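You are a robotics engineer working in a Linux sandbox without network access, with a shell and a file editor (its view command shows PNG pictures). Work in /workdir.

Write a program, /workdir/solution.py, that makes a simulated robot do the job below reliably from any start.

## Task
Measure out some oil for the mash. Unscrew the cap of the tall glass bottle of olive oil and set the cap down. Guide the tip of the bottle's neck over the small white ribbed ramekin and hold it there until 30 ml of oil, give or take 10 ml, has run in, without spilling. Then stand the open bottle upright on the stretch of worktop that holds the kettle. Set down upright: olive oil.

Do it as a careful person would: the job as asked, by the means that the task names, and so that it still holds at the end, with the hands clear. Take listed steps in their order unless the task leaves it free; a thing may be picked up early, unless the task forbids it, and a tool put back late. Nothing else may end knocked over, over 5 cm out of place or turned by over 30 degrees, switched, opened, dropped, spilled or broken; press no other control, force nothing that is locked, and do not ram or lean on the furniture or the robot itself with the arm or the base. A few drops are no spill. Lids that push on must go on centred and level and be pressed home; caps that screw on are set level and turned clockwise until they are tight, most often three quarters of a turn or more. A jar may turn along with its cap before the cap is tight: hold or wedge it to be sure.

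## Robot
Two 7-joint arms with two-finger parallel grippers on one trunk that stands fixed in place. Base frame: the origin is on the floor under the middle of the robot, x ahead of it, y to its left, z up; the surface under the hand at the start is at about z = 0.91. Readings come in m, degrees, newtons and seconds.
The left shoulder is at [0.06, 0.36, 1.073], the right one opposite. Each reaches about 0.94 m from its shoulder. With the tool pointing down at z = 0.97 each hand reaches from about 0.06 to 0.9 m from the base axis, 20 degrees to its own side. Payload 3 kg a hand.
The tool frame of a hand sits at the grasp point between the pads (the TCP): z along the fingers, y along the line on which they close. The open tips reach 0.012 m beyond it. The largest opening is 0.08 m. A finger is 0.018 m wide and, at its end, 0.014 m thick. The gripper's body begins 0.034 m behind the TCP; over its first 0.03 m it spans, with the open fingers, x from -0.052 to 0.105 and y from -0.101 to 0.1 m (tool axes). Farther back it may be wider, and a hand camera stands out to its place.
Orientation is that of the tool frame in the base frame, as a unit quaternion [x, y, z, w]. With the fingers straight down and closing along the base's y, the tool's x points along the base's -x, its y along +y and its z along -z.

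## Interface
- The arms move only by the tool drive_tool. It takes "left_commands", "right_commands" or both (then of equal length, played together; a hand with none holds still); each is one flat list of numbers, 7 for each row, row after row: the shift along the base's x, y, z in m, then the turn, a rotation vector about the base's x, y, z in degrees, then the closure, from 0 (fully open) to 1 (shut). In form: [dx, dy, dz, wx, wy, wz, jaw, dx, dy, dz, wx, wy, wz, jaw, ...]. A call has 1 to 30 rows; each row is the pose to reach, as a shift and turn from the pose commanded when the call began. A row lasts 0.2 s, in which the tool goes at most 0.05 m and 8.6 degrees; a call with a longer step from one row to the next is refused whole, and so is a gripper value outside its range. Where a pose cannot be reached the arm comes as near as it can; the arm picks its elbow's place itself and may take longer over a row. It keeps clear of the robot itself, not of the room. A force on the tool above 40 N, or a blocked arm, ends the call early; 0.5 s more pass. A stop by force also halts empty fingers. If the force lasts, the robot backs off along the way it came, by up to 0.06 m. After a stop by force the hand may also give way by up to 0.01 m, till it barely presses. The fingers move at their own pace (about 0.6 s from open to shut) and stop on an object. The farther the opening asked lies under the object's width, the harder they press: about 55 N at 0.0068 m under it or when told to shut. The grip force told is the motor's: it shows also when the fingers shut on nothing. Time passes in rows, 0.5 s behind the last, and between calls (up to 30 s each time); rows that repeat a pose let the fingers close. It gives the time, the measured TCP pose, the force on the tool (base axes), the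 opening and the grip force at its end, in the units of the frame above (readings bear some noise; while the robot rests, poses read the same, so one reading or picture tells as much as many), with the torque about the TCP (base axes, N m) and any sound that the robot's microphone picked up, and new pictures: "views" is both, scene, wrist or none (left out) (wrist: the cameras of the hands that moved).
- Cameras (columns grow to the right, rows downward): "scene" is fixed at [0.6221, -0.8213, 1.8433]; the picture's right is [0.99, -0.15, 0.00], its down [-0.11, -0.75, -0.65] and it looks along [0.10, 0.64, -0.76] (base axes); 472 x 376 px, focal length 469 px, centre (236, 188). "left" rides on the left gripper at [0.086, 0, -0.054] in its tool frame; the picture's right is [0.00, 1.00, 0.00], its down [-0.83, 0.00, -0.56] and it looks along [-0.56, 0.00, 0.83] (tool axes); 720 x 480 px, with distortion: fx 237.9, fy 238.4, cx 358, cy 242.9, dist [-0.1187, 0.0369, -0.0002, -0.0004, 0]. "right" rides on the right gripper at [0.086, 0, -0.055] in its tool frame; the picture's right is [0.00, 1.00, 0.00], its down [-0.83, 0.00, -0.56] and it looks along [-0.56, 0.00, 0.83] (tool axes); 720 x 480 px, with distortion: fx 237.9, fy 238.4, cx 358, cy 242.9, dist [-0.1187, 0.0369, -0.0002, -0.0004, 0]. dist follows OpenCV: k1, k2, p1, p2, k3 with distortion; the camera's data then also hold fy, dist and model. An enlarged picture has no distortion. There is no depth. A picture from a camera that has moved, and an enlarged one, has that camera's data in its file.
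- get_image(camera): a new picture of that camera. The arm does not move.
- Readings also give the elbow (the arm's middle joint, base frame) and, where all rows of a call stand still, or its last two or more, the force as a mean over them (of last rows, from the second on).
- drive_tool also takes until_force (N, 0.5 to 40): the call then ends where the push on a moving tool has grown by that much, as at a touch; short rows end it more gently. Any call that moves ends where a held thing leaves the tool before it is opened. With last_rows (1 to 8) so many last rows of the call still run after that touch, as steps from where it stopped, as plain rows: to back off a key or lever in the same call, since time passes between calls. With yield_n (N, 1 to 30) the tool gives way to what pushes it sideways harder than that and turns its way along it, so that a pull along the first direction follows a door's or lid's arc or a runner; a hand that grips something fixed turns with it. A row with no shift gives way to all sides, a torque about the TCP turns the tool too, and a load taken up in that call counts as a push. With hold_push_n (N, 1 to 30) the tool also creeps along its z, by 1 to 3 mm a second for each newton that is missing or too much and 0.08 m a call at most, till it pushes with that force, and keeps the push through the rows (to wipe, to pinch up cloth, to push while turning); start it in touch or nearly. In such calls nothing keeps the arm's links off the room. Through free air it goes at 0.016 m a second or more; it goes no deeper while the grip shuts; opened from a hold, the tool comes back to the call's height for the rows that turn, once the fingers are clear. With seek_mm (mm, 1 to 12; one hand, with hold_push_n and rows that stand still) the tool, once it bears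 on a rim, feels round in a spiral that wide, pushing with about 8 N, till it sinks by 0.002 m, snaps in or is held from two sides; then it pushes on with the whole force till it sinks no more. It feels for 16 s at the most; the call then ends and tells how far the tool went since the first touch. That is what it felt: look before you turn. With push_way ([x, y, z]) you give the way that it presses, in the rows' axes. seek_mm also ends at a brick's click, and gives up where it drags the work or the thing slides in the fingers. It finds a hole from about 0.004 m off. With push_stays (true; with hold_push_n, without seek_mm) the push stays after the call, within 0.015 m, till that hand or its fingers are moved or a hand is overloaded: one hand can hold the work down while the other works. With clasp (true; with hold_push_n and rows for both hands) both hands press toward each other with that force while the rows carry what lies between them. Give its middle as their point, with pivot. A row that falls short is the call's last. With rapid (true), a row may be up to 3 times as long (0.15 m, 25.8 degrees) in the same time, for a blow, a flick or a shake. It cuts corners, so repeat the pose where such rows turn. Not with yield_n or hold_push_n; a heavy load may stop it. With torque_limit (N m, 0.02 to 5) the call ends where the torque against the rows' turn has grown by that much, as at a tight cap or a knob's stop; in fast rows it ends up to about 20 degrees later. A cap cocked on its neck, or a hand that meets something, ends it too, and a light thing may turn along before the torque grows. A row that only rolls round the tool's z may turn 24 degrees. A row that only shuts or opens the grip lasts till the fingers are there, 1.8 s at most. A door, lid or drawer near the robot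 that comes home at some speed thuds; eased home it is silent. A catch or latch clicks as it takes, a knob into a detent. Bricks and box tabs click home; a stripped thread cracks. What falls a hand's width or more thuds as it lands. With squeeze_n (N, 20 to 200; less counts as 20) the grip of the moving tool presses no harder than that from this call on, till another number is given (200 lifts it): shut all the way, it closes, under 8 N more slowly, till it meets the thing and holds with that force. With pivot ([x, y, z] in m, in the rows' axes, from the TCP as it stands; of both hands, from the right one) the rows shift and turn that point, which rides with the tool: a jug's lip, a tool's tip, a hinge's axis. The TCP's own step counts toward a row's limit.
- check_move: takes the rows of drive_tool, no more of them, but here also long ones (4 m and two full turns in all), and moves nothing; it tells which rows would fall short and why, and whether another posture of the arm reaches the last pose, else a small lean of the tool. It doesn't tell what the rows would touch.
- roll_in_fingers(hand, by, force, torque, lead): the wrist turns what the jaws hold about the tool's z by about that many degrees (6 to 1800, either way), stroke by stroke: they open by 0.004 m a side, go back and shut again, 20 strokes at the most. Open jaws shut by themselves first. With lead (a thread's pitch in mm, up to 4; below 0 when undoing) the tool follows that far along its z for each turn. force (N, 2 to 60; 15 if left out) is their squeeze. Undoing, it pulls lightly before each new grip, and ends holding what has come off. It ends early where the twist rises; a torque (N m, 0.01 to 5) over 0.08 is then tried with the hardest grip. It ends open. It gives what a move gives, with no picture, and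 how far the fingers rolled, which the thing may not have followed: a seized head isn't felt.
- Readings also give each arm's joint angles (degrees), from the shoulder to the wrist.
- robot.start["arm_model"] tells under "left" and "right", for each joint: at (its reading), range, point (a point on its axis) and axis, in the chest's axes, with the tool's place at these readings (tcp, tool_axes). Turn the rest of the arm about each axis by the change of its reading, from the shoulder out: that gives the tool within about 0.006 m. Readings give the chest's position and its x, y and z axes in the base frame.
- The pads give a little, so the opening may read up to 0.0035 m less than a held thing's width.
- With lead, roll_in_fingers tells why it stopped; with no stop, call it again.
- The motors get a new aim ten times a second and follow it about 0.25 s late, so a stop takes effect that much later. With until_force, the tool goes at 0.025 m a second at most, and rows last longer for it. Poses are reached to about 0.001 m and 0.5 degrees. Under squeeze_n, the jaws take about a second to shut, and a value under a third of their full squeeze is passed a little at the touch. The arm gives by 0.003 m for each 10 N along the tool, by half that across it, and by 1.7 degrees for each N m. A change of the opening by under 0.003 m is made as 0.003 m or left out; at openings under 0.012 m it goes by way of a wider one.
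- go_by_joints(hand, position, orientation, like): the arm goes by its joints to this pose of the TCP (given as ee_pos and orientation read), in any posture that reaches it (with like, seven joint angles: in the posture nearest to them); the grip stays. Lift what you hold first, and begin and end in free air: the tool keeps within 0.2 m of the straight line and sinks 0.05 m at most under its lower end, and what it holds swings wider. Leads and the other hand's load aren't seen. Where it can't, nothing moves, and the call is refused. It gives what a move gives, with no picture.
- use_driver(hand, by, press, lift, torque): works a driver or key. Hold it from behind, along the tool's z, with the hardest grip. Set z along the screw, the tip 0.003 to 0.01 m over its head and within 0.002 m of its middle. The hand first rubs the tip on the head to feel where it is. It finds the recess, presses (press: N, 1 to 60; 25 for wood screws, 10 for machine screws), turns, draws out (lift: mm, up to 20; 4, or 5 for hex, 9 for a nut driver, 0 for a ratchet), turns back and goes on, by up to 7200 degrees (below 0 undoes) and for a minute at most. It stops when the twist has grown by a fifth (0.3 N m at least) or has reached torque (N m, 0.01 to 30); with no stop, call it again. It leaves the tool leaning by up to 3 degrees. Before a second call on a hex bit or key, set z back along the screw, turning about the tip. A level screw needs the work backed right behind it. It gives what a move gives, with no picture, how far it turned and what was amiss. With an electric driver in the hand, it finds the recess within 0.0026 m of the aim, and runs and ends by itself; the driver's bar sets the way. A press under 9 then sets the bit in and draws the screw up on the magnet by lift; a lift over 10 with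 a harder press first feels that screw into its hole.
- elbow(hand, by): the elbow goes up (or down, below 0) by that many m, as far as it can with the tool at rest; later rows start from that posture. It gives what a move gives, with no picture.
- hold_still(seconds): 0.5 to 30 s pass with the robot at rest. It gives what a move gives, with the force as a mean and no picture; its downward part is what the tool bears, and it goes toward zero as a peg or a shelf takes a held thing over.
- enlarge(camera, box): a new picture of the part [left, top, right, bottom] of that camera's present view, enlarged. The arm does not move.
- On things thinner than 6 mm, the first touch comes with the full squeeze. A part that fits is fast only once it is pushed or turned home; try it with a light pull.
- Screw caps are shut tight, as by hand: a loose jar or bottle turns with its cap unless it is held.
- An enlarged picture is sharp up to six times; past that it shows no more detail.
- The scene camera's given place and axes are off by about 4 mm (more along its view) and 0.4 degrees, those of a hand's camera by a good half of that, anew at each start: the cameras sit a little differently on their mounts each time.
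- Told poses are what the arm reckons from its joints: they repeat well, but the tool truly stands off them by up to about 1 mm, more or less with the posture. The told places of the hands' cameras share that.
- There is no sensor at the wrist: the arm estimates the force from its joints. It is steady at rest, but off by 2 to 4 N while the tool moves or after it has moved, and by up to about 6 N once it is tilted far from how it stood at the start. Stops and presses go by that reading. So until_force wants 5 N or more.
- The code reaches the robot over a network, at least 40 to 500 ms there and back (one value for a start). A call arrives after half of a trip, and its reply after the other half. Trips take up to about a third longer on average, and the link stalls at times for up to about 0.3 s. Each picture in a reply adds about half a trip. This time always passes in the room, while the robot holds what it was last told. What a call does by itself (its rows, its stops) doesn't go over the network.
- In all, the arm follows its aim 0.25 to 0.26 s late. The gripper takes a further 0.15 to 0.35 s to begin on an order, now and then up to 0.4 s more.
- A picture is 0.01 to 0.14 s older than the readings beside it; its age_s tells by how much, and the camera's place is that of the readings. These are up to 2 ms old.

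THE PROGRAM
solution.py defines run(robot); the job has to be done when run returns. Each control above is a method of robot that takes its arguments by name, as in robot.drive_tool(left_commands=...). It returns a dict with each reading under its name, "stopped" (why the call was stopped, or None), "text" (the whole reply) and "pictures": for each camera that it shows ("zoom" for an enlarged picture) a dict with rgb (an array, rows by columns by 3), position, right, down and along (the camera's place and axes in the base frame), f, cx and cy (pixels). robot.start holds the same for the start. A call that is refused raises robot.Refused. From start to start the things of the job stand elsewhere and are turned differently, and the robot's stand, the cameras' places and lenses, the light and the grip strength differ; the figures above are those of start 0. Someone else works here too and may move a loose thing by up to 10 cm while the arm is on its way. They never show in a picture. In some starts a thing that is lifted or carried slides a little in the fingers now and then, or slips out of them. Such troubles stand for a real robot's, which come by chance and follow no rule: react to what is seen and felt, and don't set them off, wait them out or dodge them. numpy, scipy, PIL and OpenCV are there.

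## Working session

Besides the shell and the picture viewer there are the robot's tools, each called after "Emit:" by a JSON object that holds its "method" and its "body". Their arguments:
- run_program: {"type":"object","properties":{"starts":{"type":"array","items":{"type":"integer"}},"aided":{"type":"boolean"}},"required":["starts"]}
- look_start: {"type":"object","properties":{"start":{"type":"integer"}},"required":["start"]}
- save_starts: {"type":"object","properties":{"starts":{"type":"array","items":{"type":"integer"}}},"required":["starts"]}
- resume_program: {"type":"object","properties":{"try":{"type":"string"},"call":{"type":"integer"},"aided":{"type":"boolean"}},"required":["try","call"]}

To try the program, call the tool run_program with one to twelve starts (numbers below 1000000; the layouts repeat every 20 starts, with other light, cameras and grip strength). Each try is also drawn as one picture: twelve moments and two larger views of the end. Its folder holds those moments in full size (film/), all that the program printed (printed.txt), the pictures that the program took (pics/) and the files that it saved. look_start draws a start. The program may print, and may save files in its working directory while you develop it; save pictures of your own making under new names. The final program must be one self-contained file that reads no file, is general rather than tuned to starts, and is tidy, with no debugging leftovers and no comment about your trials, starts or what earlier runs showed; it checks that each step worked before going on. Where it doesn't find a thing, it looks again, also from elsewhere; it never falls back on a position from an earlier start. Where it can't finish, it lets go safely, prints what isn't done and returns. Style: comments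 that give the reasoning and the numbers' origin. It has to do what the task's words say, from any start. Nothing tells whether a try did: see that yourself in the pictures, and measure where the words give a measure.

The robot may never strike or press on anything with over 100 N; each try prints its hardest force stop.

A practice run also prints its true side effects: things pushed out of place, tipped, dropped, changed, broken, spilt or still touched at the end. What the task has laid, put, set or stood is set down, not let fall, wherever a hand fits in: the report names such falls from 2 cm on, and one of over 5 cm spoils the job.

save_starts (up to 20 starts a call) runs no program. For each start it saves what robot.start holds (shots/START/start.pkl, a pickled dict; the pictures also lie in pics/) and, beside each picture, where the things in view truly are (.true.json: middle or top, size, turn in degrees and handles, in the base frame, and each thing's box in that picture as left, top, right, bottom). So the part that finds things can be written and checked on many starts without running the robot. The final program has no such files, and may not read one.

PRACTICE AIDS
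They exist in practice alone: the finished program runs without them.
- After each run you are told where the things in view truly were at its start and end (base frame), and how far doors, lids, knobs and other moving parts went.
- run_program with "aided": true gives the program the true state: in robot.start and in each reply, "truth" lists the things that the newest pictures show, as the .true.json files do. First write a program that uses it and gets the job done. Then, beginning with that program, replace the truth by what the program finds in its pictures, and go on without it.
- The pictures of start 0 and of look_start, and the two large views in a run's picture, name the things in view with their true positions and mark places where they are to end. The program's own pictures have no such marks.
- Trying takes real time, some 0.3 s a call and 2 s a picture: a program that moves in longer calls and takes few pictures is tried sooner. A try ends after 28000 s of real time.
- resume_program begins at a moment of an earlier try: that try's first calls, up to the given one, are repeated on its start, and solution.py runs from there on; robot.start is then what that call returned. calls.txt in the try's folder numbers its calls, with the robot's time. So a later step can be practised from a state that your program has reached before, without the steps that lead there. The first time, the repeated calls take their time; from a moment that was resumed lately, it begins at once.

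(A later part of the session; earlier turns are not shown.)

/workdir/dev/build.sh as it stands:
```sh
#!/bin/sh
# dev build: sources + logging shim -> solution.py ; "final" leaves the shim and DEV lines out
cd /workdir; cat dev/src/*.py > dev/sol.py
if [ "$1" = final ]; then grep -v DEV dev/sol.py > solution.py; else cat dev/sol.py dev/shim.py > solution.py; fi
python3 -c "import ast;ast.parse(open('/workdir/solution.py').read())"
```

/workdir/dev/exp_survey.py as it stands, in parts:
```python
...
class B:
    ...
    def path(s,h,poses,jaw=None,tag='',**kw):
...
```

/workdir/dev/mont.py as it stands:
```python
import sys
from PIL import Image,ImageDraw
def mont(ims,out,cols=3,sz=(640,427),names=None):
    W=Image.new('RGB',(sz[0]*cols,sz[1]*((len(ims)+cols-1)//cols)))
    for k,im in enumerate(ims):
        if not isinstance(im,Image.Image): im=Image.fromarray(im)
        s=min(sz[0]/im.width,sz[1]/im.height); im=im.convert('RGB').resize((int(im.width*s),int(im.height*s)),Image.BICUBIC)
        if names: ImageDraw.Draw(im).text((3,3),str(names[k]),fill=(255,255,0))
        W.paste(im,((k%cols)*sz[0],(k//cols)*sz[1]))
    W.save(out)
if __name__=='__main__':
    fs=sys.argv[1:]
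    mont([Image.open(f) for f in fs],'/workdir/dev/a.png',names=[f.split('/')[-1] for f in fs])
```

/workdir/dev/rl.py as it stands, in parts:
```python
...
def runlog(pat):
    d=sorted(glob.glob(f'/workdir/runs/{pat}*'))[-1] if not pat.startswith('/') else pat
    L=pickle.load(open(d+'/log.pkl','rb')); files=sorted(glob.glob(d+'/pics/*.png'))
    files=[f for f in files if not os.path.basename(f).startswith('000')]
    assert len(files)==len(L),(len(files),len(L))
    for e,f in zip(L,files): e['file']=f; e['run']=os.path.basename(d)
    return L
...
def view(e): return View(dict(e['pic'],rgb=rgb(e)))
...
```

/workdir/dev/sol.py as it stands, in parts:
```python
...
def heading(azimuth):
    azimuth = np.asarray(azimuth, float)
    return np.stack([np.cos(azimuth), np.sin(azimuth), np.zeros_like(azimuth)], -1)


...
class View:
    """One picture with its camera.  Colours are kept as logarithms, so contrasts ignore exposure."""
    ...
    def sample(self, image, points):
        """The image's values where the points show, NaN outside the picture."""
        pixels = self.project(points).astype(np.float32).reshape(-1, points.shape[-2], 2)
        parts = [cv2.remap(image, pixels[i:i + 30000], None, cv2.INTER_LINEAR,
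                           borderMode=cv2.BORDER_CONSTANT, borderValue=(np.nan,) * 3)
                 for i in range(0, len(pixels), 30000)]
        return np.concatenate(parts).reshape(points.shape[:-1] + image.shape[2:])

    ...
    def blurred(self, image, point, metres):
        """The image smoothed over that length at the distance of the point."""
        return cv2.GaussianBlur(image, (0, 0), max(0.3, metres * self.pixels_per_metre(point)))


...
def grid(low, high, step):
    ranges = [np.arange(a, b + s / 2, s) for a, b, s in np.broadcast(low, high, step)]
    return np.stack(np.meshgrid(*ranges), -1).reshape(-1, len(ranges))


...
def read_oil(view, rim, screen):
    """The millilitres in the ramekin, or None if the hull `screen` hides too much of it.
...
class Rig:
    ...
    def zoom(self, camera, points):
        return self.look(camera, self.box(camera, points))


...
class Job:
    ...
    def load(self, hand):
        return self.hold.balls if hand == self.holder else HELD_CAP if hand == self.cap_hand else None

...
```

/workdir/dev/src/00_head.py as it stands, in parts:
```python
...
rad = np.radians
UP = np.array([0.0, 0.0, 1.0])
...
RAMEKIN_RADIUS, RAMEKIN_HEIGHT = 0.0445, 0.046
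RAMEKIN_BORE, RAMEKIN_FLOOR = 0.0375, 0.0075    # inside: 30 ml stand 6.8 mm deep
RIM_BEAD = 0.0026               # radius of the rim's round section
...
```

```bash
cd /workdir; cat dev/src/60_rig.py; cat dev/shim.py; cat dev/rl.py; cat dev/tp.py; cat /tmp/a.py
```

```text
# =================================================================================================
# The robot's controls in this program's terms: poses, postures and Views
# =================================================================================================

class Rig:
    def __init__(self, robot):
        self.robot, self.state = robot, dict(robot.start)
        self.closure = dict.fromkeys(OTHER, 0.0)
        self.first_views = {camera: View(picture) for camera, picture in robot.start["pictures"].items()}
        self.first_poses = {hand: self.pose(hand) for hand in OTHER}

    def call(self, control, **arguments):
        reply = getattr(self.robot, control)(**arguments)
        self.state.update(reply)
        if "left the tool" in (reply.get("stopped") or ""):
            raise Slipped("the load slipped out of the fingers")
        return reply

    def pose(self, hand):
        return (np.array(self.state[hand + "_ee_pos"]),
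                Rotation.from_quat(self.state[hand + "_orientation"]).as_matrix())

    def posture(self, hand):
        return rad(self.state[hand + "_joint angles"])

    def gap(self, hand):
        return self.state[hand + "_finger_gap"]

    def rows(self, hand, poses):
        """Rows counted from the measured pose, so that each call makes up for the arm's sag."""
        position, axes = self.pose(hand)
        return {hand + "_commands": [float(value) for p, r in poses for value in (
            *(p - position), *np.degrees(turn_between(axes, r)), self.closure[hand])]}

    def drive(self, hand, poses, **options):
        """Through the poses, one to a row.  Gives the reason if the robot stopped on the way."""
        for first in range(0, len(poses), 30):
            stopped = self.call("drive_tool", **self.rows(hand, poses[first:first + 30]), **options)["stopped"]
            if stopped:
                return stopped
        return None

    def move(self, hand, corners, step=0.02, turn=rad(6)):
        """On straight lines through free air, at that much for each row of 0.2 s."""
        stopped = self.drive(hand, through(self.pose(hand), corners, step, turn))
        (position, axes), (goal, goal_axes) = self.pose(hand), corners[-1]
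        if stopped or np.linalg.norm(position - goal) > 0.01 or np.linalg.norm(turn_between(axes, goal_axes)) > rad(4):
            raise Changed(f"the {hand} hand fell short: {stopped or 'out of reach'}")

    def shift(self, hand, offset, step=0.02):
        position, axes = self.pose(hand)
        self.move(hand, [(position + offset, axes)], step)

    def touch_down(self, hand, height, step, force):
        """Sink until the push has grown by that force; whether that came above the given height."""
        pose = self.pose(hand)
        return bool(self.drive(hand, straight(pose, (at_height(pose[0], height), pose[1]), step), until_force=force))

    def jaws(self, hand, opening, **options):
        """Drive the fingers to that opening; the rows after the first let them settle."""
        self.closure[hand] = float(np.clip(1 - opening / 0.08, 0, 1))
        self.drive(hand, [self.pose(hand)] * 4, **options)

    def hop(self, hand, arm, q):
        """By the joints to a posture nearby, in two halves if the robot will not do it in one."""
        position, axes = arm.pose(q)
        try:
            stopped = self.call("go_by_joints", hand=hand, position=position.tolist(), like=np.degrees(q).tolist(),
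                                orientation=Rotation.from_matrix(axes).as_quat().tolist())["stopped"]
        except self.robot.Refused as refusal:
            if np.abs(q - self.posture(hand)).max() < rad(10):
                raise Changed(f"the {hand} arm's way was refused: {refusal}") from refusal
            self.hop(hand, arm, (q + self.posture(hand)) / 2)
            return self.hop(hand, arm, q)
        if stopped or np.abs(q - self.posture(hand)).max() > rad(15):
            raise Changed(f"the {hand} arm left its way: {stopped or 'another posture'}")

    def camera_place(self, camera):
        if camera == "scene":
            return self.first_views[camera].origin
        position, axes = self.pose(camera)
        return position + axes @ CAMERA_PLACE

    def pixels(self, camera, points):
        """Where the points would show in a picture taken now."""
        if camera != "scene":
            (position, axes), (first_position, first_axes) = self.pose(camera), self.first_poses[camera]
            points = (points - position) @ axes @ first_axes.T + first_position
        return self.first_views[camera].project(points)

    def frames(self, camera, points):
        if camera != "scene":
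            return in_frame(points, *self.pose(camera), slack=0.15)
        pixels = self.pixels(camera, points)
        return ((pixels > 0) & (pixels < self.first_views[camera].size)).all()

    def box(self, camera, points):
        size, pixels = self.first_views[camera].size, self.pixels(camera, points)
        low = np.clip(pixels.min(0), 0, size - 41)
        return np.concatenate([low, np.clip(pixels.max(0), low + 40, size - 1)]).astype(int).tolist()

    def look(self, camera, box=None):
        if box is None:
            return View(self.call("get_image", camera=camera)["pictures"][camera])
        return View(self.call("enlarge", camera=camera, box=box)["pictures"]["zoom"])

    def zoom(self, camera, points):
        return self.look(camera, self.box(camera, points))


# ======== development shim: logs every call; never part of the final program ========
import pickle as _pk, sys as _sys, time as _time, traceback as _tb
_real_run = run
class _Proxy:
    def __init__(s, robot):
        s._r = robot; s.start = robot.start; s.Refused = robot.Refused; s.log = []; s.st = {}; s.n = 0; s.seen = {}; s.cpu = _time.process_time()
    def __getattr__(s, name):
        def f(**kw):
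            s.n += 1; cpu = _time.process_time() - s.cpu
            who = [fr.name for fr in _tb.extract_stack()[:-1] if fr.name not in ('call', 'look', 'zoom', 'drive', 'move', 'shift', 'do', 'carry_on', 'run', '<lambda>', '<module>', '_run_code', '_run_module_as_main')][-3:]
            try:
                r = getattr(s._r, name)(**kw)
            except s.Refused as e:
                print('#%d REFUSED %s %s' % (s.n, name, e)); raise
            hand = kw.get('hand') or ('left' if 'left_commands' in kw else 'right' if 'right_commands' in kw else None)
            line = '#%d %s %s %s' % (s.n, r.get('time', ''), '/'.join(who), name[:5])
            if hand:
                line += ' %s %s F%s gap %.4f q%s' % (hand[0], r[hand + '_ee_pos'], r[hand + '_ft_force'], r[hand + '_finger_gap'], [round(x) for x in r[hand + '_joint angles']])
                if 'like' in kw: line += ' dq %.1f' % np.abs(np.array(kw['like']) - r[hand + '_joint angles']).max()
            else: line += ' ' + str(kw.get('camera', ''))
            if cpu > 1: line += ' cpu %.1f' % cpu
            if r.get('stopped'): line += ' STOP ' + r['stopped']
            extra = [l for l in r['text'].split('\n') if l.strip() and not l.startswith(('left_', 'right_', 'chest', 'time', 'taken', 'stops so', 'left joints allow', 'right joints allow', 'stopped')) and 'times; it has' not in l]
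            if extra: line += ' TEXT ' + ' | '.join(extra)[:300]
            for t in r.get('truth') or []:
                if t['name'] in ('olive oil bottle', 'ramekin', 'tumbler') or (t['name'] == 'lid' and t['size'][0] < 0.04):
                    v = (*t['centre'], t['yaw'], t.get('tilt', 0))
                    if s.seen.get(t['name']) != v: line += '\n      TRUE %s %s' % (t['name'], v); s.seen[t['name']] = v
            print(line); s.st.update({k: v for k, v in r.items() if k not in ('pictures', 'truth', 'text')})
            for c, p in (r.get('pictures') or {}).items():
                s.log.append(dict(n=s.n, who=who, camera=kw.get('camera', c), kind=c, pic={k: v for k, v in p.items() if k != 'rgb'}, truth=r.get('truth'),
                                  state=dict(s.st)))
            s.cpu = _time.process_time()
            return r
        return f
def run(robot):
    np.set_printoptions(suppress=True, precision=4, linewidth=200)
    proxy = _Proxy(robot); out = _sys.stdout; _sys.stdout = open('log.txt', 'w')
    try:
        _real_run(proxy)
    except Exception:
        _tb.print_exc(file=_sys.stdout)
    finally:
        _pk.dump(proxy.log, open('log.pkl', 'wb'))
        _sys.stdout.close(); _sys.stdout = out
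        print(*[l[:160] for l in open('log.txt').read().split('\n') if l and not l.startswith(('#', 'DEV', '  '))][-6:], sep='\n')
import pickle,glob,sys,os; sys.path.insert(0,'/workdir/dev')
import numpy as np
from PIL import Image
from mont import mont
from sol import *
np.set_printoptions(suppress=True,precision=4,linewidth=200)
def runlog(pat):
    d=sorted(glob.glob(f'/workdir/runs/{pat}*'))[-1] if not pat.startswith('/') else pat
    L=pickle.load(open(d+'/log.pkl','rb')); files=sorted(glob.glob(d+'/pics/*.png'))
    files=[f for f in files if not os.path.basename(f).startswith('000')]
    assert len(files)==len(L),(len(files),len(L))
    for e,f in zip(L,files): e['file']=f; e['run']=os.path.basename(d)
    return L
def rgb(e): return np.array(Image.open(e['file']).convert('RGB'))
def view(e): return View(dict(e['pic'],rgb=rgb(e)))
def true(e,name):
    for t in e['truth'] or []:
        if t['name']==name and (name!='lid' or t['size'][0]<.04): return t
def show(es,cols=3,sz=(480,320),out='/workdir/dev/a.png'):
    mont([rgb(e) for e in es],out,cols,sz,['%s #%d %s'%(e['run'],e['n'],e['who'][-1]) for e in es])
import sys,time; sys.path.insert(0,'/workdir/dev')
from lay import *; from sol import *
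np.set_printoptions(suppress=True,precision=3,linewidth=200)
TUM=[(.658,-.2),(.745,-.2),(.518,-.2),(.686,-.147),(.608,-.2),(.66,-.2),(.601,-.2),(.56,-.2),(.575,-.2),(.606,-.2),(.534,-.2),(.753,-.2),(.529,-.2),(.692,-.239),(.729,-.2),(.62,-.2),(.736,-.2),(.689,-.144),(.744,-.2),(.534,-.2)]
def known(i):
    s,th=truth(i); yw=th['right kitchen unit worktop']['top'][1]; g=lambda n:np.array(th[n]['centre'][:2])
    return World(np.array([.478,yw-.261]),np.array([.898,yw-.073]),np.array(TUM[i])+[0,yw],g('ramekin'),g('olive oil bottle'),rad(th['olive oil bottle']['yaw']-90))
def random_world(seed):
    r=np.random.default_rng(seed); yw=r.choice([-.099,-.149,-.199])
    while 1:
        k=np.array([.898,yw-.073]); t=np.array([r.uniform(.52,.76),yw-r.choice([.2,.2,.2,.15,.24])])
        b=np.array([r.uniform(.52,.81),yw+r.uniform(-.15,.24)]); m=np.array([r.uniform(.53,.78),yw+r.uniform(-.08,.23)])
        w=World(np.array([.478,yw-.261]),k,t)
        if .11<np.linalg.norm(b-m)<.32 and w.distance(at_height(b,.05),False)>.055 and w.distance(at_height(m,.03),False)>.06:
            return replace(w,ramekin=m,bottle=b,yaw=r.uniform(0,6.28))
def nowof(i):
    st=survey(i)[-1][4]; return {h:rad(st[h+'_joint angles']) for h in OTHER}
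D=lambda q:np.degrees(q).round().astype(int)
if __name__=='__main__':
    a,b=map(int,sys.argv[1:3])
    for n in range(a,b):
        w=known(n) if n<20 else random_world(n); P=Planner(truth(n%20)[0]); now=nowof(n%20)
        t=time.time(); m=P.grip_for_job(w,now,True); t1=time.time()-t; s=''
        if m is None:
            m=P.move_by_neck(w,now,True)
            s='NONE' if m is None else 'neck -> %s az %d %s'%(m.place,np.degrees(wrap(m.azimuth)),m.detour)
        t2=time.time()-t
        if m:
            arm=P.arms[m.hand]; p,R=arm.pose(m.grip); pre=arm.follow(m.grip,straight((p,R),backed_off((p,R))))[0][-1]
            r=P.route(m.hand,now[m.hand],pre,w,None,P.hull(OTHER[m.hand],now[OTHER[m.hand]]))
            s='%s az %d %s route %s '%(m.hand,np.degrees(np.arctan2(R[1,2],R[0,2])),D(m.grip),r and len(r))+s
        print(n,w.bottle,w.ramekin,'%.1f %.1f %.1f'%(t1,t2,time.time()-t),s,flush=True)
import sys,time; sys.path.insert(0,'dev')
from rl import *
for r in ('012_start0','012_start1','012_start5'):
  for e in runlog(r):
    if e['kind']=='zoom': continue
    h=e['camera']; s=e['state']; t=true(e,'olive oil bottle')
    p=np.array(s[h+'_ee_pos']); R=Rotation.from_quat(s[h+'_orientation']).as_matrix(); t0=time.time()
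    if 0.05<s[h+'_finger_gap']<0.07:
        b,sc=find_in_hand(view(e),(p,R)); c=(np.array(t['centre'])-p)@R
        a=np.array([np.cos(b[2]),0,-np.sin(b[2])]); n=np.array([np.sin(b[2]),0,np.cos(b[2])])
        print(e['run'],e['n'],b[:2],'%.1f'%np.degrees(b[2]),t['tilt'],'%.2f'%sc,'err',((.144-b[0])*a+b[1]*n-c)[[0,2]],'%.1fs'%(time.time()-t0))
    elif s[h+'_finger_gap']>.07:
        xy,sc=centre_bottle(view(e),np.array(t['centre'][:2])+[.004,-.005],rad(t['yaw'])); print(e['run'],e['n'],'   centre z %.2f'%p[2],(np.append(xy-t['centre'][:2],0)@R)[1:],'%.2f'%sc)
cams=pickle.load(open('runs/013_start5/cams.pkl','rb')); files=sorted(glob.glob('runs/013_start5/pics/*zoom.png'))[-(len(cams)-3):]
rim=np.array([0.7608,0.0956,0.9567]); far=(np.array([[0,0,9.]]),np.array([.01]))
print(' '.join('%.1f'%read_oil(View(dict(c,rgb=np.array(Image.open(f).convert('RGB')))),rim,far) for c,f in list(zip(cams,files))[:66]))
for r,rim in (('012_start1',[0.6922,-0.2449,0.9545]),('012_start0',[0.733,0.0404,0.9581])):
    out=[]
    for e in runlog(r):
        if e['who'][-1] in ('meter','pour') or e['who'][-2:]==['pour','meter']:
            s=e['state']; p=np.array(s['left_ee_pos']); R=Rotation.from_quat(s['left_orientation']).as_matrix()
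            B=np.concatenate([HAND_BALLS,replace(BODY,height=.145 if r[-1]=='1' else .162).balls]); o=read_oil(view(e),np.array(rim),(place(B,p,R),B[:,3])); out.append('%.1f'%o if o is not None else '-')
    print(r,' '.join(out[:70]))
```

```bash
cd /workdir; cat dev/src/70_job.py
```

```text
# =================================================================================================
# The job
# =================================================================================================

def region(low, high, height):
    """Points that span a rectangle of the worktop and the air above it up to that height."""
    return np.array([at_height([x, y], z) for x in np.linspace(low[0], high[0], 3)
                     for y in np.linspace(low[1], high[1], 3) for z in (0, height)])


def first_found(search, tries=3):
    """The planner draws at random, so a search that comes back empty gets some more tries."""
    for _ in range(tries):
        found = search()
        if found is not None:
            return found
    return None


class Job:
    def __init__(self, robot):
        self.rig, self.planner = Rig(robot), Planner(robot.start)
        self.world = self.home = None
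        self.holder = self.hold = None      # the hand that has the bottle, and its Hold
        self.capped, self.cap_hand = True, None
        self.oil, self.poured, self.stood = 0.0, False, False

    def do(self):
        self.survey()
        for _ in range(12):
            try:
                self.carry_on()
                return
            except Changed as change:
                print(f"Planning anew: {change}.")
                self.take_stock()
        raise Failed("the scene kept changing")

    def carry_on(self):
        """Do the steps that are still open."""
        if self.holder:
            self.right_bottle()
        if self.hold is NECK:
            self.stand_bottle()
        if not self.holder and not self.stood:
            self.take_bottle()
        if self.capped:
            self.unscrew()
        if self.cap_hand:
            self.set_cap_down()
        if not self.poured:
            self.pour()
        if self.holder:
            self.stand_bottle()
        for hand in OTHER:
            self.park(hand)

    def take_stock(self):
        """After a surprise: see what the hands still hold and where the loose things are."""
        if self.holder and self.rig.gap(self.holder) < self.hold.width / 2:
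            hand, self.holder = self.holder, None
            position, axes = self.rig.pose(hand)
            self.world, self.hold = replace(self.world, bottle=self.hold.foot(position, axes)[:2]), None
            # The bottle stands beside the shut fingers, which would knock it over if they opened here.
            self.rig.shift(hand, -BACK_OFF * axes[:, 2], 0.01)
            self.rig.jaws(hand, 0.08)
        if self.cap_hand and self.rig.gap(self.cap_hand) < CAP_RADIUS:
            print("The cap slipped out of the fingers.")
            self.rig.jaws(self.cap_hand, 0.08)
            self.cap_hand = None
        if not self.holder:
            self.locate_bottle(self.world.bottle - DRIFT, self.world.bottle + DRIFT)
            self.stood = self.poured and self.world.inside_stretch(self.world.bottle) > 0.04
        self.locate_ramekin(self.world.ramekin - DRIFT, self.world.ramekin + DRIFT)

    # ---- Moving ----

    def postures(self):
        return {hand: self.rig.posture(hand) for hand in OTHER}

    def load(self, hand):
        return self.hold.balls if hand == self.holder else HELD_CAP if hand == self.cap_hand else None

    def hull(self, hand):
        return self.planner.hull(hand, self.rig.posture(hand), self.load(hand))

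    def travel(self, hand, goal, check=None):
        """Take a hand to a posture through free air; whether there was a way."""
        q = self.rig.posture(hand)
        way = self.planner.route(hand, q, goal, self.world, self.load(hand), self.hull(OTHER[hand]))
        for start, end in zip([q] + (way or []), way or []):
            # In hops of 45 degrees at most the arm has no other way to choose than the planned one.
            for hop in np.linspace(start, end, 2 + int(np.abs(end - start).max() / rad(45)))[1:]:
                self.rig.hop(hand, self.planner.arms[hand], hop)
                if check:
                    check()
        return way is not None

    def park(self, hand):
        if np.abs(self.rig.posture(hand) - self.home[hand]).max() > rad(5):
            self.travel(hand, self.home[hand])

    # ---- Finding things ----

    def survey(self):
        # Side by side and half a metre up, under the wall cupboard, each camera has the whole worktop.
        axes, rows = tool_axes(0.0, rad(78), np.pi), {}
        for hand, y in (("left", 0.12), ("right", -0.28)):
            position, start_axes = self.rig.pose(hand)
            goal, turn = np.array([0.45, y, 1.45]) - axes @ CAMERA_PLACE, turn_between(start_axes, axes)
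            rows.update(self.rig.rows(hand, [(position + (goal - position) * k,
                                              Rotation.from_rotvec(turn * k).as_matrix() @ start_axes)
                                             for k in np.linspace(0.1, 1, 10)]))
        self.rig.call("drive_tool", **rows)
        self.home = self.postures()
        ahead = np.concatenate([region([0.44, -0.52], [1.1, 0.26], 0), [[0.9, -0.1, 1.2]]])
        views = [self.rig.zoom(hand, ahead) for hand in ("right", "left")]
        for view in views + [self.rig.first_views["scene"]]:
            corner, score = find_corner(view)
            if score > 0.18:
                break
        else:
            raise Failed("the worktop's edges were not found")
        low, high = corner + 0.02, corner + STRETCH
        kettle, score = find_kettle(views, low + [0.2, 0], high - 0.07)
        if score < 0.4:
            raise Failed("the kettle was not found")
        self.world = World(corner, kettle, unsure=((low + high) / 2, 0.3))
        high = high - [0.2, 0]      # behind that stand only the kettle and the washing-up things
        self.locate_bottle(low - 0.02, high)
        self.locate_ramekin(low, high)
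        tumbler, score = find_tumbler(views, low, high)
        self.world = replace(self.world, tumbler=tumbler if score > 0.2 else None)

    def sees(self, camera, points):
        screen = [np.concatenate(parts) for parts in zip(*(self.hull(hand) for hand in OTHER if hand != camera))]
        return (camera != self.holder and self.rig.frames(camera, points)
                and in_sight(points, self.rig.camera_place(camera)[None], self.world, screen)[0])

    def cameras_on(self, points):
        """Cameras to look for a thing with: first as they stand, then from new places."""
        yield from (camera for camera in ("right", "left", "scene")
                    if camera != self.holder and self.rig.frames(camera, points.mean(0)[None]))
        for hand in ("right", "left") * 3:
            if hand != self.holder:
                other = self.hull(OTHER[hand])
                middle = points.mean(0) + circle(0.06, 0, 4)
                q = self.planner.viewpoint(hand, middle, self.world, other, other, self.rig.posture(hand),
                                           (0.35, 0.6), rad([25, 60]), self.planner.random.normal(0, 0.6) + rad([-30, 30]))
                if q is not None and self.travel(hand, q):
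                    yield hand

    def locate_bottle(self, low, high):
        self.world = replace(self.world, bottle=None, unsure=((low + high) / 2, (high - low).max() / 2))
        for camera in self.cameras_on(region(low, high, CAP_TOP)):
            view = self.rig.zoom(camera, region(low - 0.03, high + 0.03, CAP_TOP))
            xy, score = find_cap(view, low, high, CAP_TOP) if self.capped else (None, 0)
            if score > 0.3:
                self.world = replace(self.world, unsure=(xy, 0.06))
            else:
                xy = find_bottle(view, low, high, 0.004)[0]
            view = self.rig.zoom(camera, region(xy - 0.05, xy + 0.05, CAP_TOP))
            xy, yaw, score = find_bottle(view, xy - 0.015, xy + 0.015, 0.003)
            print(f"DEV bottle {camera} {xy} {np.degrees(yaw):.0f} {score:.2f}")
            if score > 0.33:
                self.world = replace(self.world, bottle=xy, yaw=yaw, unsure=None)
                return
        raise Failed("the bottle was not found standing on the worktop")

    def locate_ramekin(self, low, high):
        self.world = replace(self.world, ramekin=None)
        if (high - low).max() < 3 * DRIFT:
            self.world = replace(self.world, unsure=None)
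        for camera in self.cameras_on(region(low, high, RAMEKIN_HEIGHT)):
            xy = find_ramekin([self.rig.zoom(camera, region(low - 0.05, high + 0.05, RAMEKIN_HEIGHT))], low, high)[0]
            view = self.rig.zoom(camera, region(xy - 0.06, xy + 0.06, RAMEKIN_HEIGHT))
            xy, score = find_ramekin([view], xy - 0.01, xy + 0.01)
            rim, share = fit_rim(view, xy)
            print(f"DEV ramekin {camera} {xy} {score:.2f} {rim} {share:.2f}")
            if score > 0.4:
                self.world = replace(self.world, ramekin=xy)
                return
        raise Failed("the ramekin was not found")

    def confirm_bottle(self, moving):
        """Someone may move the bottle while an arm is on its way: see that its cap is still there."""
        xy = self.world.bottle
        top = at_height(xy, CAP_TOP) + circle(CAP_RADIUS, 0, 4)
        for camera in ("scene", OTHER[moving]):
            if self.capped and self.sees(camera, top):
                view = self.rig.zoom(camera, region(xy - 0.05, xy + 0.05, 0.06) + UP * (CAP_TOP - 0.04))
                seen, score = find_cap(view, xy - 0.028, xy + 0.028, CAP_TOP)
                print(f"DEV confirm {camera} {seen - xy} {score:.2f}")
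                # A camera's mounting error is up to 20 mm here, so compare it with its own first look.
                if score < 0.3 or np.linalg.norm(seen - self.first_looks.setdefault(camera, seen)) > 0.006:
                    raise Changed("the bottle is no longer where it stood")
                return

    # ---- Handling the bottle ----

    def take_bottle(self):
        """Grip the bottle's body, after moving it by the neck if the job cannot be done where it is."""
        move = first_found(lambda: self.planner.grip_for_job(self.world, self.home, self.capped))
        if move is None:
            move = first_found(lambda: self.planner.move_by_neck(self.world, self.home, self.capped))
            if move is None:
                raise Failed("there is no room to take hold of the bottle")
            self.grip(move, NECK)
            self.carry(NECK.pose(move.place, move.azimuth), move.detour)
            self.put_down()
            self.park(move.hand)
            raise Changed("the bottle now stands where there is room to work")
        self.grip(move, BODY)

    def grip(self, move, hold):
        hand, arm = move.hand, self.planner.arms[move.hand]
        pose = arm.pose(move.grip)
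        self.park(OTHER[hand])
        self.rig.jaws(hand, 0.08, squeeze_n=200)
        self.first_looks = {}
        self.confirm_bottle(hand)
        ready = arm.follow(move.grip, straight(pose, backed_off(pose)))[0][-1]
        if not self.travel(hand, ready, lambda: self.confirm_bottle(hand)):
            raise Changed("there is no way to the bottle")
        # The jaws have 9 mm to spare on each side, so the hand's own camera has the last word on that.
        ahead = pose[1][:2, 2]
        xy, score = centre_bottle(self.rig.look(hand), self.world.bottle, self.world.yaw, ahead)
        print(f"DEV centre {xy} {xy - self.world.bottle} {score:.2f}")
        if score < 0.1:
            raise Changed("the bottle is not in front of the hand")
        pose = hold.pose(xy, np.arctan2(ahead[1], ahead[0]))
        self.rig.move(hand, [backed_off(pose), backed_off(pose, BACK_OFF / 2)], 0.012)
        self.confirm_bottle(hand)
        self.rig.look(hand)  # DEV
        self.rig.move(hand, [pose], 0.008)
        self.rig.jaws(hand, 0.0)
        # The pads give up to 3.5 mm; a grip askew on the corners would read wider.
        if not -0.005 < self.rig.gap(hand) - hold.width < 0.004:
            self.rig.jaws(hand, 0.08)
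            self.rig.move(hand, [backed_off(pose)], 0.01)
            raise Changed("the fingers did not close on the glass as they should")
        self.holder, self.hold, self.stood = hand, hold, False
        self.world = replace(self.world, bottle=None, yaw=self.world.yaw)
        self.gripped_at = np.arctan2(ahead[1], ahead[0])
        self.rig.look(hand)  # DEV

    def azimuth(self):
        ahead = self.rig.pose(self.holder)[1][:, 2]
        return np.arctan2(ahead[1], ahead[0])

    def carry(self, goal, detour, check=None):
        """Lift the bottle and take it to above the goal, looking at each corner of the way."""
        lift, bend = detour
        for corner in carry_corners(self.rig.pose(self.holder), goal, self.hold.height + lift, bend):
            self.rig.move(self.holder, [corner], 0.012, rad(4))
            self.rig.look(self.holder)  # DEV
            if check:
                check()

    def put_down(self):
        """Lower the bottle until it stands, let go and draw back."""
        hand, hold = self.holder, self.hold
        # 8 N is well above the force reading's wander; at 1.5 mm a row the late stop adds little.
        if not self.rig.touch_down(hand, hold.height - 0.012, 0.0015, 8):
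            raise Failed("the bottle found no ground")
        position, axes = self.rig.pose(hand)
        self.world = replace(self.world, bottle=hold.foot(position, axes)[:2],
                             yaw=self.world.yaw + self.azimuth() - self.gripped_at)
        self.holder = self.hold = None
        self.rig.jaws(hand, hold.width + 0.006)     # a bottle that leans a little settles between the pads
        self.rig.jaws(hand, 0.08)
        self.rig.shift(hand, -BACK_OFF * axes[:, 2], 0.01)
        xy, score = centre_bottle(self.rig.look(hand), self.world.bottle, self.world.yaw, axes[:2, 2])
        print(f"DEV stood {xy} {xy - self.world.bottle} {score:.2f}")
        if score < 0.1:
            raise Changed("the bottle does not stand where it was let go")
        self.stood = self.poured

    def stand_bottle(self):
        """Stand the bottle at the nearest roomy place on the kettle's worktop."""
        hand, here = self.holder, self.hold.foot(*self.rig.pose(self.holder))[:2]
        if OTHER[hand] != self.cap_hand:
            self.park(OTHER[hand])
        xy = self.planner.free_places(self.world, 2000, 0.06)
        xy = xy[np.argsort(np.linalg.norm(xy - here, axis=1))[(np.linspace(0, 0.99, 300) ** 3 * len(xy)).astype(int)]]
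        azimuth = self.azimuth() + self.planner.random.normal(0, 3 * np.linalg.norm(xy - here, axis=1))
        q = np.tile(self.rig.posture(hand), (len(xy), 1))
        worth, detour = self.planner.set_downs(hand, q, self.hold, xy, azimuth, self.world)
        best = worth.argmax()
        if not np.isfinite(worth[best]):
            raise Failed("there is no room to stand the bottle")
        self.carry(self.hold.pose(xy[best], azimuth[best]), DETOURS[detour[best]])
        self.put_down()

    # ---- The cap ----

    def unscrew(self):
        hand, arm = OTHER[self.holder], self.planner.arms[OTHER[self.holder]]
        xy = self.hold.foot(*self.rig.pose(self.holder))[:2]
        q = first_found(lambda: self.planner.unscrewing(
            hand, xy, self.world, self.planner.hull(self.holder, self.rig.posture(self.holder)), self.rig.posture(hand)))
        if q is None:
            self.stand_bottle()
            raise Changed("the other hand has no room at the cap")
        low = arm.pose(q)
        q = arm.follow(q, straight(low, backed_off(low, 0.045)))[0][-1]
        # Undoing turns the hand anticlockwise from above.  It first stands at the end of a stroke.
        quarter = np.eye(7)[6] * np.pi / 2 * np.sign(arm.chain(q)[3][6, 2])
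        if not self.travel(hand, q + quarter):
            raise Changed("there is no way to the cap")
        # Two looks half a turn apart: the camera's mounting error cancels in their mean.
        seen = [self.look_at_cap(hand, xy, CAP_TOP)]
        position, axes = self.rig.pose(hand)
        self.rig.move(hand, [(position, Rotation.from_rotvec(-UP * turn).as_matrix() @ axes)
                             for turn in (np.pi / 2, np.pi)], turn=rad(8))
        seen.append(self.look_at_cap(hand, xy, CAP_TOP))
        print(f"DEV cap {seen[0]} {seen[1]} {xy}")
        if seen[0] is None or seen[1] is None:
            self.stand_bottle()
            raise Changed("the cap is not where the held bottle should have it")
        xy, axes = np.mean(seen, 0), self.rig.pose(hand)[1]
        self.rig.jaws(hand, 0.048)
        self.rig.move(hand, [(at_height(xy, CAP_GRIP_HEIGHT + height), axes) for height in (0.03, 0)], 0.008)
        # 20 N turns the cap; under a harder grip its knurls stay hooked on a pad.  The pitch is 3 mm.
        for _ in range(3):
            stopped = self.rig.call("roll_in_fingers", hand=hand, by=-540, force=20, lead=-3)["stopped"] or ""
            if "come off" in stopped:
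                break
        else:
            self.rig.shift(hand, UP * 0.045)
            raise Failed("the cap would not come off")
        self.capped, self.cap_hand, self.rig.closure[hand] = False, hand, 1.0
        self.rig.jaws(hand, 0.0, squeeze_n=20)
        self.rig.shift(hand, UP * 0.05, 0.008)

    def look_at_cap(self, hand, xy, top):
        """Where this hand's camera sees the cap near that place, or None."""
        view = self.rig.zoom(hand, at_height(xy, top - 0.01) + np.concatenate([circle(0.04, z, 6) for z in (-0.015, 0.015)]))
        seen, score = find_cap(view, xy - 0.02, xy + 0.02, top)
        print(f"DEV look_at_cap {seen} {score:.2f} {refine_cap(view, seen, top)}")
        return refine_cap(view, seen, top)[0] if score > 0.2 else None

    def set_cap_down(self):
        hand, holder = self.cap_hand, OTHER[self.cap_hand]
        sweep = other = self.hull(holder)
        pour = self.holder and self.planner.pours(holder, self.rig.posture(holder)[None], self.world)[0]
        if pour:
            sweep = self.planner.hull(holder, pour.trail, BODY.balls)
        q = first_found(lambda: self.planner.cap_place(hand, self.world, other, sweep, self.rig.posture(hand)), 6)
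        if q is None:
            q = first_found(lambda: self.planner.cap_place(hand, self.world, other, other, self.rig.posture(hand)))
        if q is None or not self.travel(hand, q):
            raise Changed("there is no way to a place for the cap")
        xy, axes = self.planner.arms[hand].pose(q)[0][:2], self.planner.arms[hand].pose(q)[1]
        self.rig.move(hand, [(at_height(xy, 0.026), axes)], 0.012)
        if not self.rig.touch_down(hand, 0.004, 0.001, 5):
            raise Failed("the cap found no ground")
        self.cap_hand, self.world = None, replace(self.world, cap=xy)
        for _ in range(3):
            self.rig.jaws(hand, 0.05)
            low = self.rig.pose(hand)
            self.rig.shift(hand, UP * 0.008, 0.002)
            self.rig.jaws(hand, 0.08)
            if self.look_at_cap(hand, xy, 0.02) is not None:
                break
            # It clings to a pad: bring it back down and rub it off on the worktop.
            self.rig.jaws(hand, 0.05)
            self.rig.move(hand, [low], 0.002)
        self.rig.shift(hand, UP * 0.05, 0.01)

    # ---- Pouring ----

    def pour(self):
        hand, eye = self.holder, OTHER[self.holder]
        plan = self.planner.pours(hand, self.rig.posture(hand)[None], self.world)[0]
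        post = plan and first_found(lambda: self.planner.watching(hand, plan, self.world, self.rig.posture(eye)), 6)
        if post is None or not self.travel(eye, post):
            self.stand_bottle()
            raise Changed("the oil cannot be poured and watched from this grip")
        gauge = Gauge(self.rig, eye, self.world.ramekin, pour_pose(self.world.ramekin, plan.azimuth, plan.side * rad(85)))
        self.world, mouth = replace(self.world, ramekin=gauge.rim[:2]), MOUTH

        def tilted(degrees):
            return pour_pose(gauge.rim[:2], plan.azimuth, plan.side * rad(degrees), mouth)

        self.carry(tilted(1e-6), plan.detour, gauge.look)
        self.rig.move(hand, [tilted(degrees) for degrees in range(10, 71, 10)], 0.012, rad(4))
        # No oil runs before 80 degrees.  Here the mouth is seen and guided over the ramekin's middle.
        for degrees in (75, 80):
            self.rig.move(hand, [tilted(degrees)], 0.008, rad(3))
            mouth, score = find_mouth(gauge.look(), gauge.before, self.rig.pose(hand), mouth)
            print(f"DEV mouth {mouth} {score:.2f}")
            if score < 0.25:
                self.right_bottle()
                self.stand_bottle()
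                raise Changed("the bottle's mouth is not to be seen over the ramekin")
        tilt = 82.0
        for _ in range(4):
            self.rig.move(hand, [tilted(tilt)], 0.008, rad(3))
            try:
                tilt = self.meter(gauge, tilt, lambda degrees: tilted(degrees)) - 2
            finally:
                self.rig.drive(hand, through(self.rig.pose(hand), [tilted(min(tilt, 92) - 14)], 0.02, rad(7)))
            self.rig.call("hold_still", seconds=2.0)    # for the last drops and for the oil to settle
            self.oil = read_oil(gauge.look(), gauge.rim)[0]
            print(f"DEV oil {self.oil:.1f}")
            if self.oil > DOSE - 6:
                break
        self.poured = True
        self.right_bottle()

    def meter(self, gauge, tilt, tilted):
        """Tilt on in small steps until oil runs, and hold until it is time to stop; gives the last tilt."""
        hand, past = self.holder, []
        dry, stepped = self.oil < 1, self.rig.state["time"]
        while tilt < 112:
            now = self.rig.state["time"]
            oil, wet = read_oil(gauge.look(), gauge.rim)
            rate = lead = 0.0
            if past:
                then, before = next((entry for entry in past[::-1] if now - entry[0] > 1.2), past[0])
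                rate = max(oil - before, 0) / (now - then)
                # A round takes 0.5 s and 2.5 trips over the link, stopping 0.6 s and 1.5 trips.  With
                # half a round on top, stopping now and after the next look miss by the same.
                period = now - past[-1][0]
                lead = 0.6 + 0.6 * (period - 0.5) + period / 2
            past.append((now, oil))
            R = self.rig.pose(hand)[1]  # DEV
            print(f"DEV t {now:.1f} tilt {tilt:.1f} {np.degrees(np.arctan2(-R[2, 1], R[2, 0])):.2f} oil {oil:.1f} wet {wet} rate {rate:.1f} lead {lead:.1f}")
            if oil + rate * lead >= DOSE:
                break
            if dry and wet:
                dry, stepped = False, now
            if dry or (rate < 0.6 and now - stepped > 3):
                step = 1.0 if dry else 0.4
                (p0, r0), (p1, r1) = tilted(tilt), tilted(tilt + step)
                self.rig.call("drive_tool", **{hand + "_commands": [
                    *(p1 - p0).tolist(), *np.degrees(turn_between(r0, r1)).tolist(), 1.0] * 3})
                tilt, stepped = tilt + step, self.rig.state["time"]
            else:
                self.rig.call("hold_still", seconds=0.5)
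        return tilt

    def right_bottle(self):
        """Roll a tilted bottle upright, at first with its mouth staying where it is."""
        hand = self.holder
        position, axes = self.rig.pose(hand)
        roll = np.arctan2(-axes[2, 1], axes[2, 0])
        if abs(roll) < rad(5):
            return
        aimed = tool_axes(self.azimuth(), 0, np.sign(roll) * max(abs(roll), rad(60)))
        spot = (position + aimed @ (MOUTH + [STREAM_THROW, 0, 0]))[:2]
        for lift in (0, 0.03, 0.07):    # higher, if something has been moved to where the foot comes down
            way = [pour_pose(spot, self.azimuth(), roll * share) for share in np.linspace(1, 1e-6, 12)]
            way = [(p + UP * lift, r) for p, r in way]
            if self.planner.play(hand, self.rig.posture(hand), through((position, axes), way),
                                 self.world, self.hold.balls)[1] > 0:
                break
        self.rig.move(hand, way, 0.012, rad(4))


class Gauge:
    """A resting hand's camera on the ramekin and on the air above it where the mouth will be."""

    def __init__(self, rig, eye, xy, pouring):
        self.rig, self.eye = rig, eye
        mouth = pouring[0] + pouring[1] @ MOUTH
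        self.box = rig.box(eye, np.concatenate([region(xy - 0.055, xy + 0.055, RAMEKIN_HEIGHT),
                                                mouth + circle(0.055, 0.02, 8)]))
        self.before = rig.look(eye, self.box)
        self.rim, share = fit_rim(self.before, find_ramekin([self.before], xy - 0.012, xy + 0.012)[0])
        print(f"DEV gauge {self.rim} {share:.2f} {self.rim[:2] - xy}")
        if share < 0.6:
            raise Changed("the ramekin is no longer where it stood")

    def look(self):
        view = self.rig.look(self.eye, self.box)
        rim, share = fit_rim(view, self.rim)
        if share < 0.4 or np.linalg.norm(rim - self.rim) > 0.002:
            raise Changed(f"the ramekin has been moved {share} {rim - self.rim}")
        return view


def run(robot):
    job = Job(robot)
    try:
        job.do()
        print(f"Done: {job.oil:.0f} ml of oil are in the ramekin, and the open bottle stands on the worktop.")
    except (Failed, Changed) as reason:
        print(f"Giving up: {reason}.")
```

```bash
cd /workdir; ls runs; ls runs/012_start5 | head -30
```

```text
002_start5
003_start5
004_start5
005_start5
006_start5
007_start5
008_start5
009_start0
009_start1
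009_start2
009_start3
009_start4
009_start5
009_start6
009_start7
009_start8
009_start9
010_start10
010_start11
010_start12
010_start13
010_start14
010_start15
010_start16
010_start17
010_start18
010_start19
011_start1
012_start0
012_start1
012_start5
013_start5
014_start5
015_start5
016_start5
017_start5
018_start5
019_start5
020_start5
021_start5
022_start5
023_start5
calls.txt
film
film.png
log.pkl
pics
printed.txt
solution.py
```

```bash
cd /workdir; sh dev/build.sh; cat runs/013_start5/printed.txt | head -100; cat dev/mont.py
```

```text
161.8:0.0w 163.4:7.3w 164.9:12.6w 166.4:16.8w 168.0:20.3w 169.5:21.9w 171.1:22.5w 172.7:23.0w 174.2:23.9w 175.8:25.6w 177.3:23.0 178.9:23.0 180.4:23.4 182.0:23.4 
roll 0.5 184.4 -94.58191321360202
185.7:27.4w 187.2:28.3w 188.8:30.7w 190.3:31.8w 191.8:32.7w 193.4:33.6w 195.0:34.9w 196.6:35.8w 198.1:34.5 199.7:34.0 201.2:34.0 202.8:34.5 204.4:34.0 205.9:34.5 207.5:34.5 209.1:34.5 210.6:34.5 212.1:34.5 213.7:34.2 215.2:34.5 
roll 0.5 217.7 -95.25291746882763
218.9:42.2w 220.6:44.4w 222.2:46.8w 223.7:49.0w 225.3:50.4w 226.8:51.9w 228.4:53.0w 229.9:53.7w 231.5:48.2w 233.1:48.2w 234.7:48.2w 236.2:47.7w 237.7:47.9w 239.3:47.9w 240.8:47.9w 242.4:47.9w 244.0:48.2w 245.5:47.7w 247.1:47.7w 248.6:48.2w 
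roll 0.5 251.1 -95.86421663105048
252.3:55.4w 253.9:57.9w 255.4:60.1w 257.0:62.3w 258.7:63.2w 260.3:64.9w 261.8:65.8w 263.4:67.2w 265.0:68.0w 266.5:68.9w 268.1:63.2w 269.6:63.2w 271.2:63.2w 272.8:63.2w 274.3:63.0w 275.9:62.7w 277.4:63.2w 279.0:63.0w 280.5:63.2w 282.1:63.2w 
roll 0.5 284.6 -95.81001387104087
285.8:62.7w 287.3:63.2w 288.9:63.2w 290.4:63.4w 292.2:63.0w 293.8:63.0w 295.3:62.7w 296.9:62.7w 298.5:63.2w 300.0:63.2w 301.6:62.7w 303.1:63.0w 304.7:63.2w 306.3:63.0w 307.9:63.0w 309.4:63.2w 311.0:63.2w 312.5:63.2w 314.1:63.0w 315.7:63.2w 
roll 1.0 318.1 -96.90027022981938
319.4:71.1w 320.9:74.7w 322.4:77.3w 326.5:79.5 328.1:74.2 329.7:74.7 331.2:74.2 import sys
from PIL import Image,ImageDraw
def mont(ims,out,cols=3,sz=(640,427),names=None):
    W=Image.new('RGB',(sz[0]*cols,sz[1]*((len(ims)+cols-1)//cols)))
    for k,im in enumerate(ims):
        if not isinstance(im,Image.Image): im=Image.fromarray(im)
        s=min(sz[0]/im.width,sz[1]/im.height); im=im.convert('RGB').resize((int(im.width*s),int(im.height*s)),Image.BICUBIC)
        if names: ImageDraw.Draw(im).text((3,3),str(names[k]),fill=(255,255,0))
        W.paste(im,((k%cols)*sz[0],(k//cols)*sz[1]))
    W.save(out)
if __name__=='__main__':
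    fs=sys.argv[1:]
    mont([Image.open(f) for f in fs],'/workdir/dev/a.png',names=[f.split('/')[-1] for f in fs])
```

```bash
cd /workdir; cat > /tmp/b.py <<'EOF'
import sys,time; sys.path.insert(0,'dev')
from rl import *
import matplotlib; matplotlib.use('Agg'); import matplotlib.pyplot as plt
def prof(view,rim):
    floor = rim + UP * (RAMEKIN_FLOOR - RAMEKIN_HEIGHT + RIM_BEAD)
    wall = floor + RAMEKIN_BORE * heading(np.arctan2(*(rim - view.origin)[1::-1]) + rad(np.r_[-50:51]))
    heights = np.arange(-0.003, 0.024, 0.0001)
    g=np.median(view.sample(view.blurred(view.green, rim, 0.0002), wall[:, None] + heights[:, None] * UP), 0)
    l=np.median(view.sample(view.blurred(view.log, rim, 0.0002), wall[:, None] + heights[:, None] * UP), 0)
    return heights,g-np.median(g[-50:]),l-np.median(l[-50:],0)
cams=pickle.load(open('runs/013_start5/cams.pkl','rb')); files=sorted(glob.glob('runs/013_start5/pics/*zoom.png'))[-(len(cams)-3):]
rim=np.array([0.7608,0.0956,0.9567])
V=[View(dict(c,rgb=np.array(Image.open(f).convert('RGB')))) for c,f in list(zip(cams,files))[:66]]
fig,ax=plt.subplots(4,2,figsize=(16,14))
far=(np.array([[0,0,9.]]),np.array([.01]))
print([(i,round(read_oil(v,rim,far),1)) for i,v in enumerate(V)])
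for i in range(16,36,2):
    h,g,l=prof(V[i],rim); ml=h*np.pi*RAMEKIN_BORE**2*1e6
    ax[0,0].plot(ml,g,label=str(i))
    for c in range(3): ax[1+c,0].plot(ml,l[:,c])
ax[0,0].legend()
E=[e for e in runlog('012_start1') if e['who'][-1] in ('meter','pour')]
print([(i,e['who'][-1],round(read_oil(view(e),np.array([0.6922,-0.2449,0.9545]),far),1)) for i,e in enumerate(E)])
for i in range(len(E)-12,len(E)):
    h,g,l=prof(view(E[i]),np.array([0.6922,-0.2449,0.9545])); ml=h*np.pi*RAMEKIN_BORE**2*1e6
    ax[0,1].plot(ml,g,label=str(i))
    for c in range(3): ax[1+c,1].plot(ml,l[:,c])
ax[0,1].legend()
for a in ax.ravel(): a.set_xlim(-10,60); a.grid()
plt.tight_layout(); plt.savefig('dev/a.png',dpi=80)
EOF
python3 /tmp/b.py
```

```text
Traceback (most recent call last):
  File "/tmp/b.py", line 3, in <module>
    import matplotlib; matplotlib.use('Agg'); import matplotlib.pyplot as plt
    ^^^^^^^^^^^^^^^^^
ModuleNotFoundError: No module named 'matplotlib'
```

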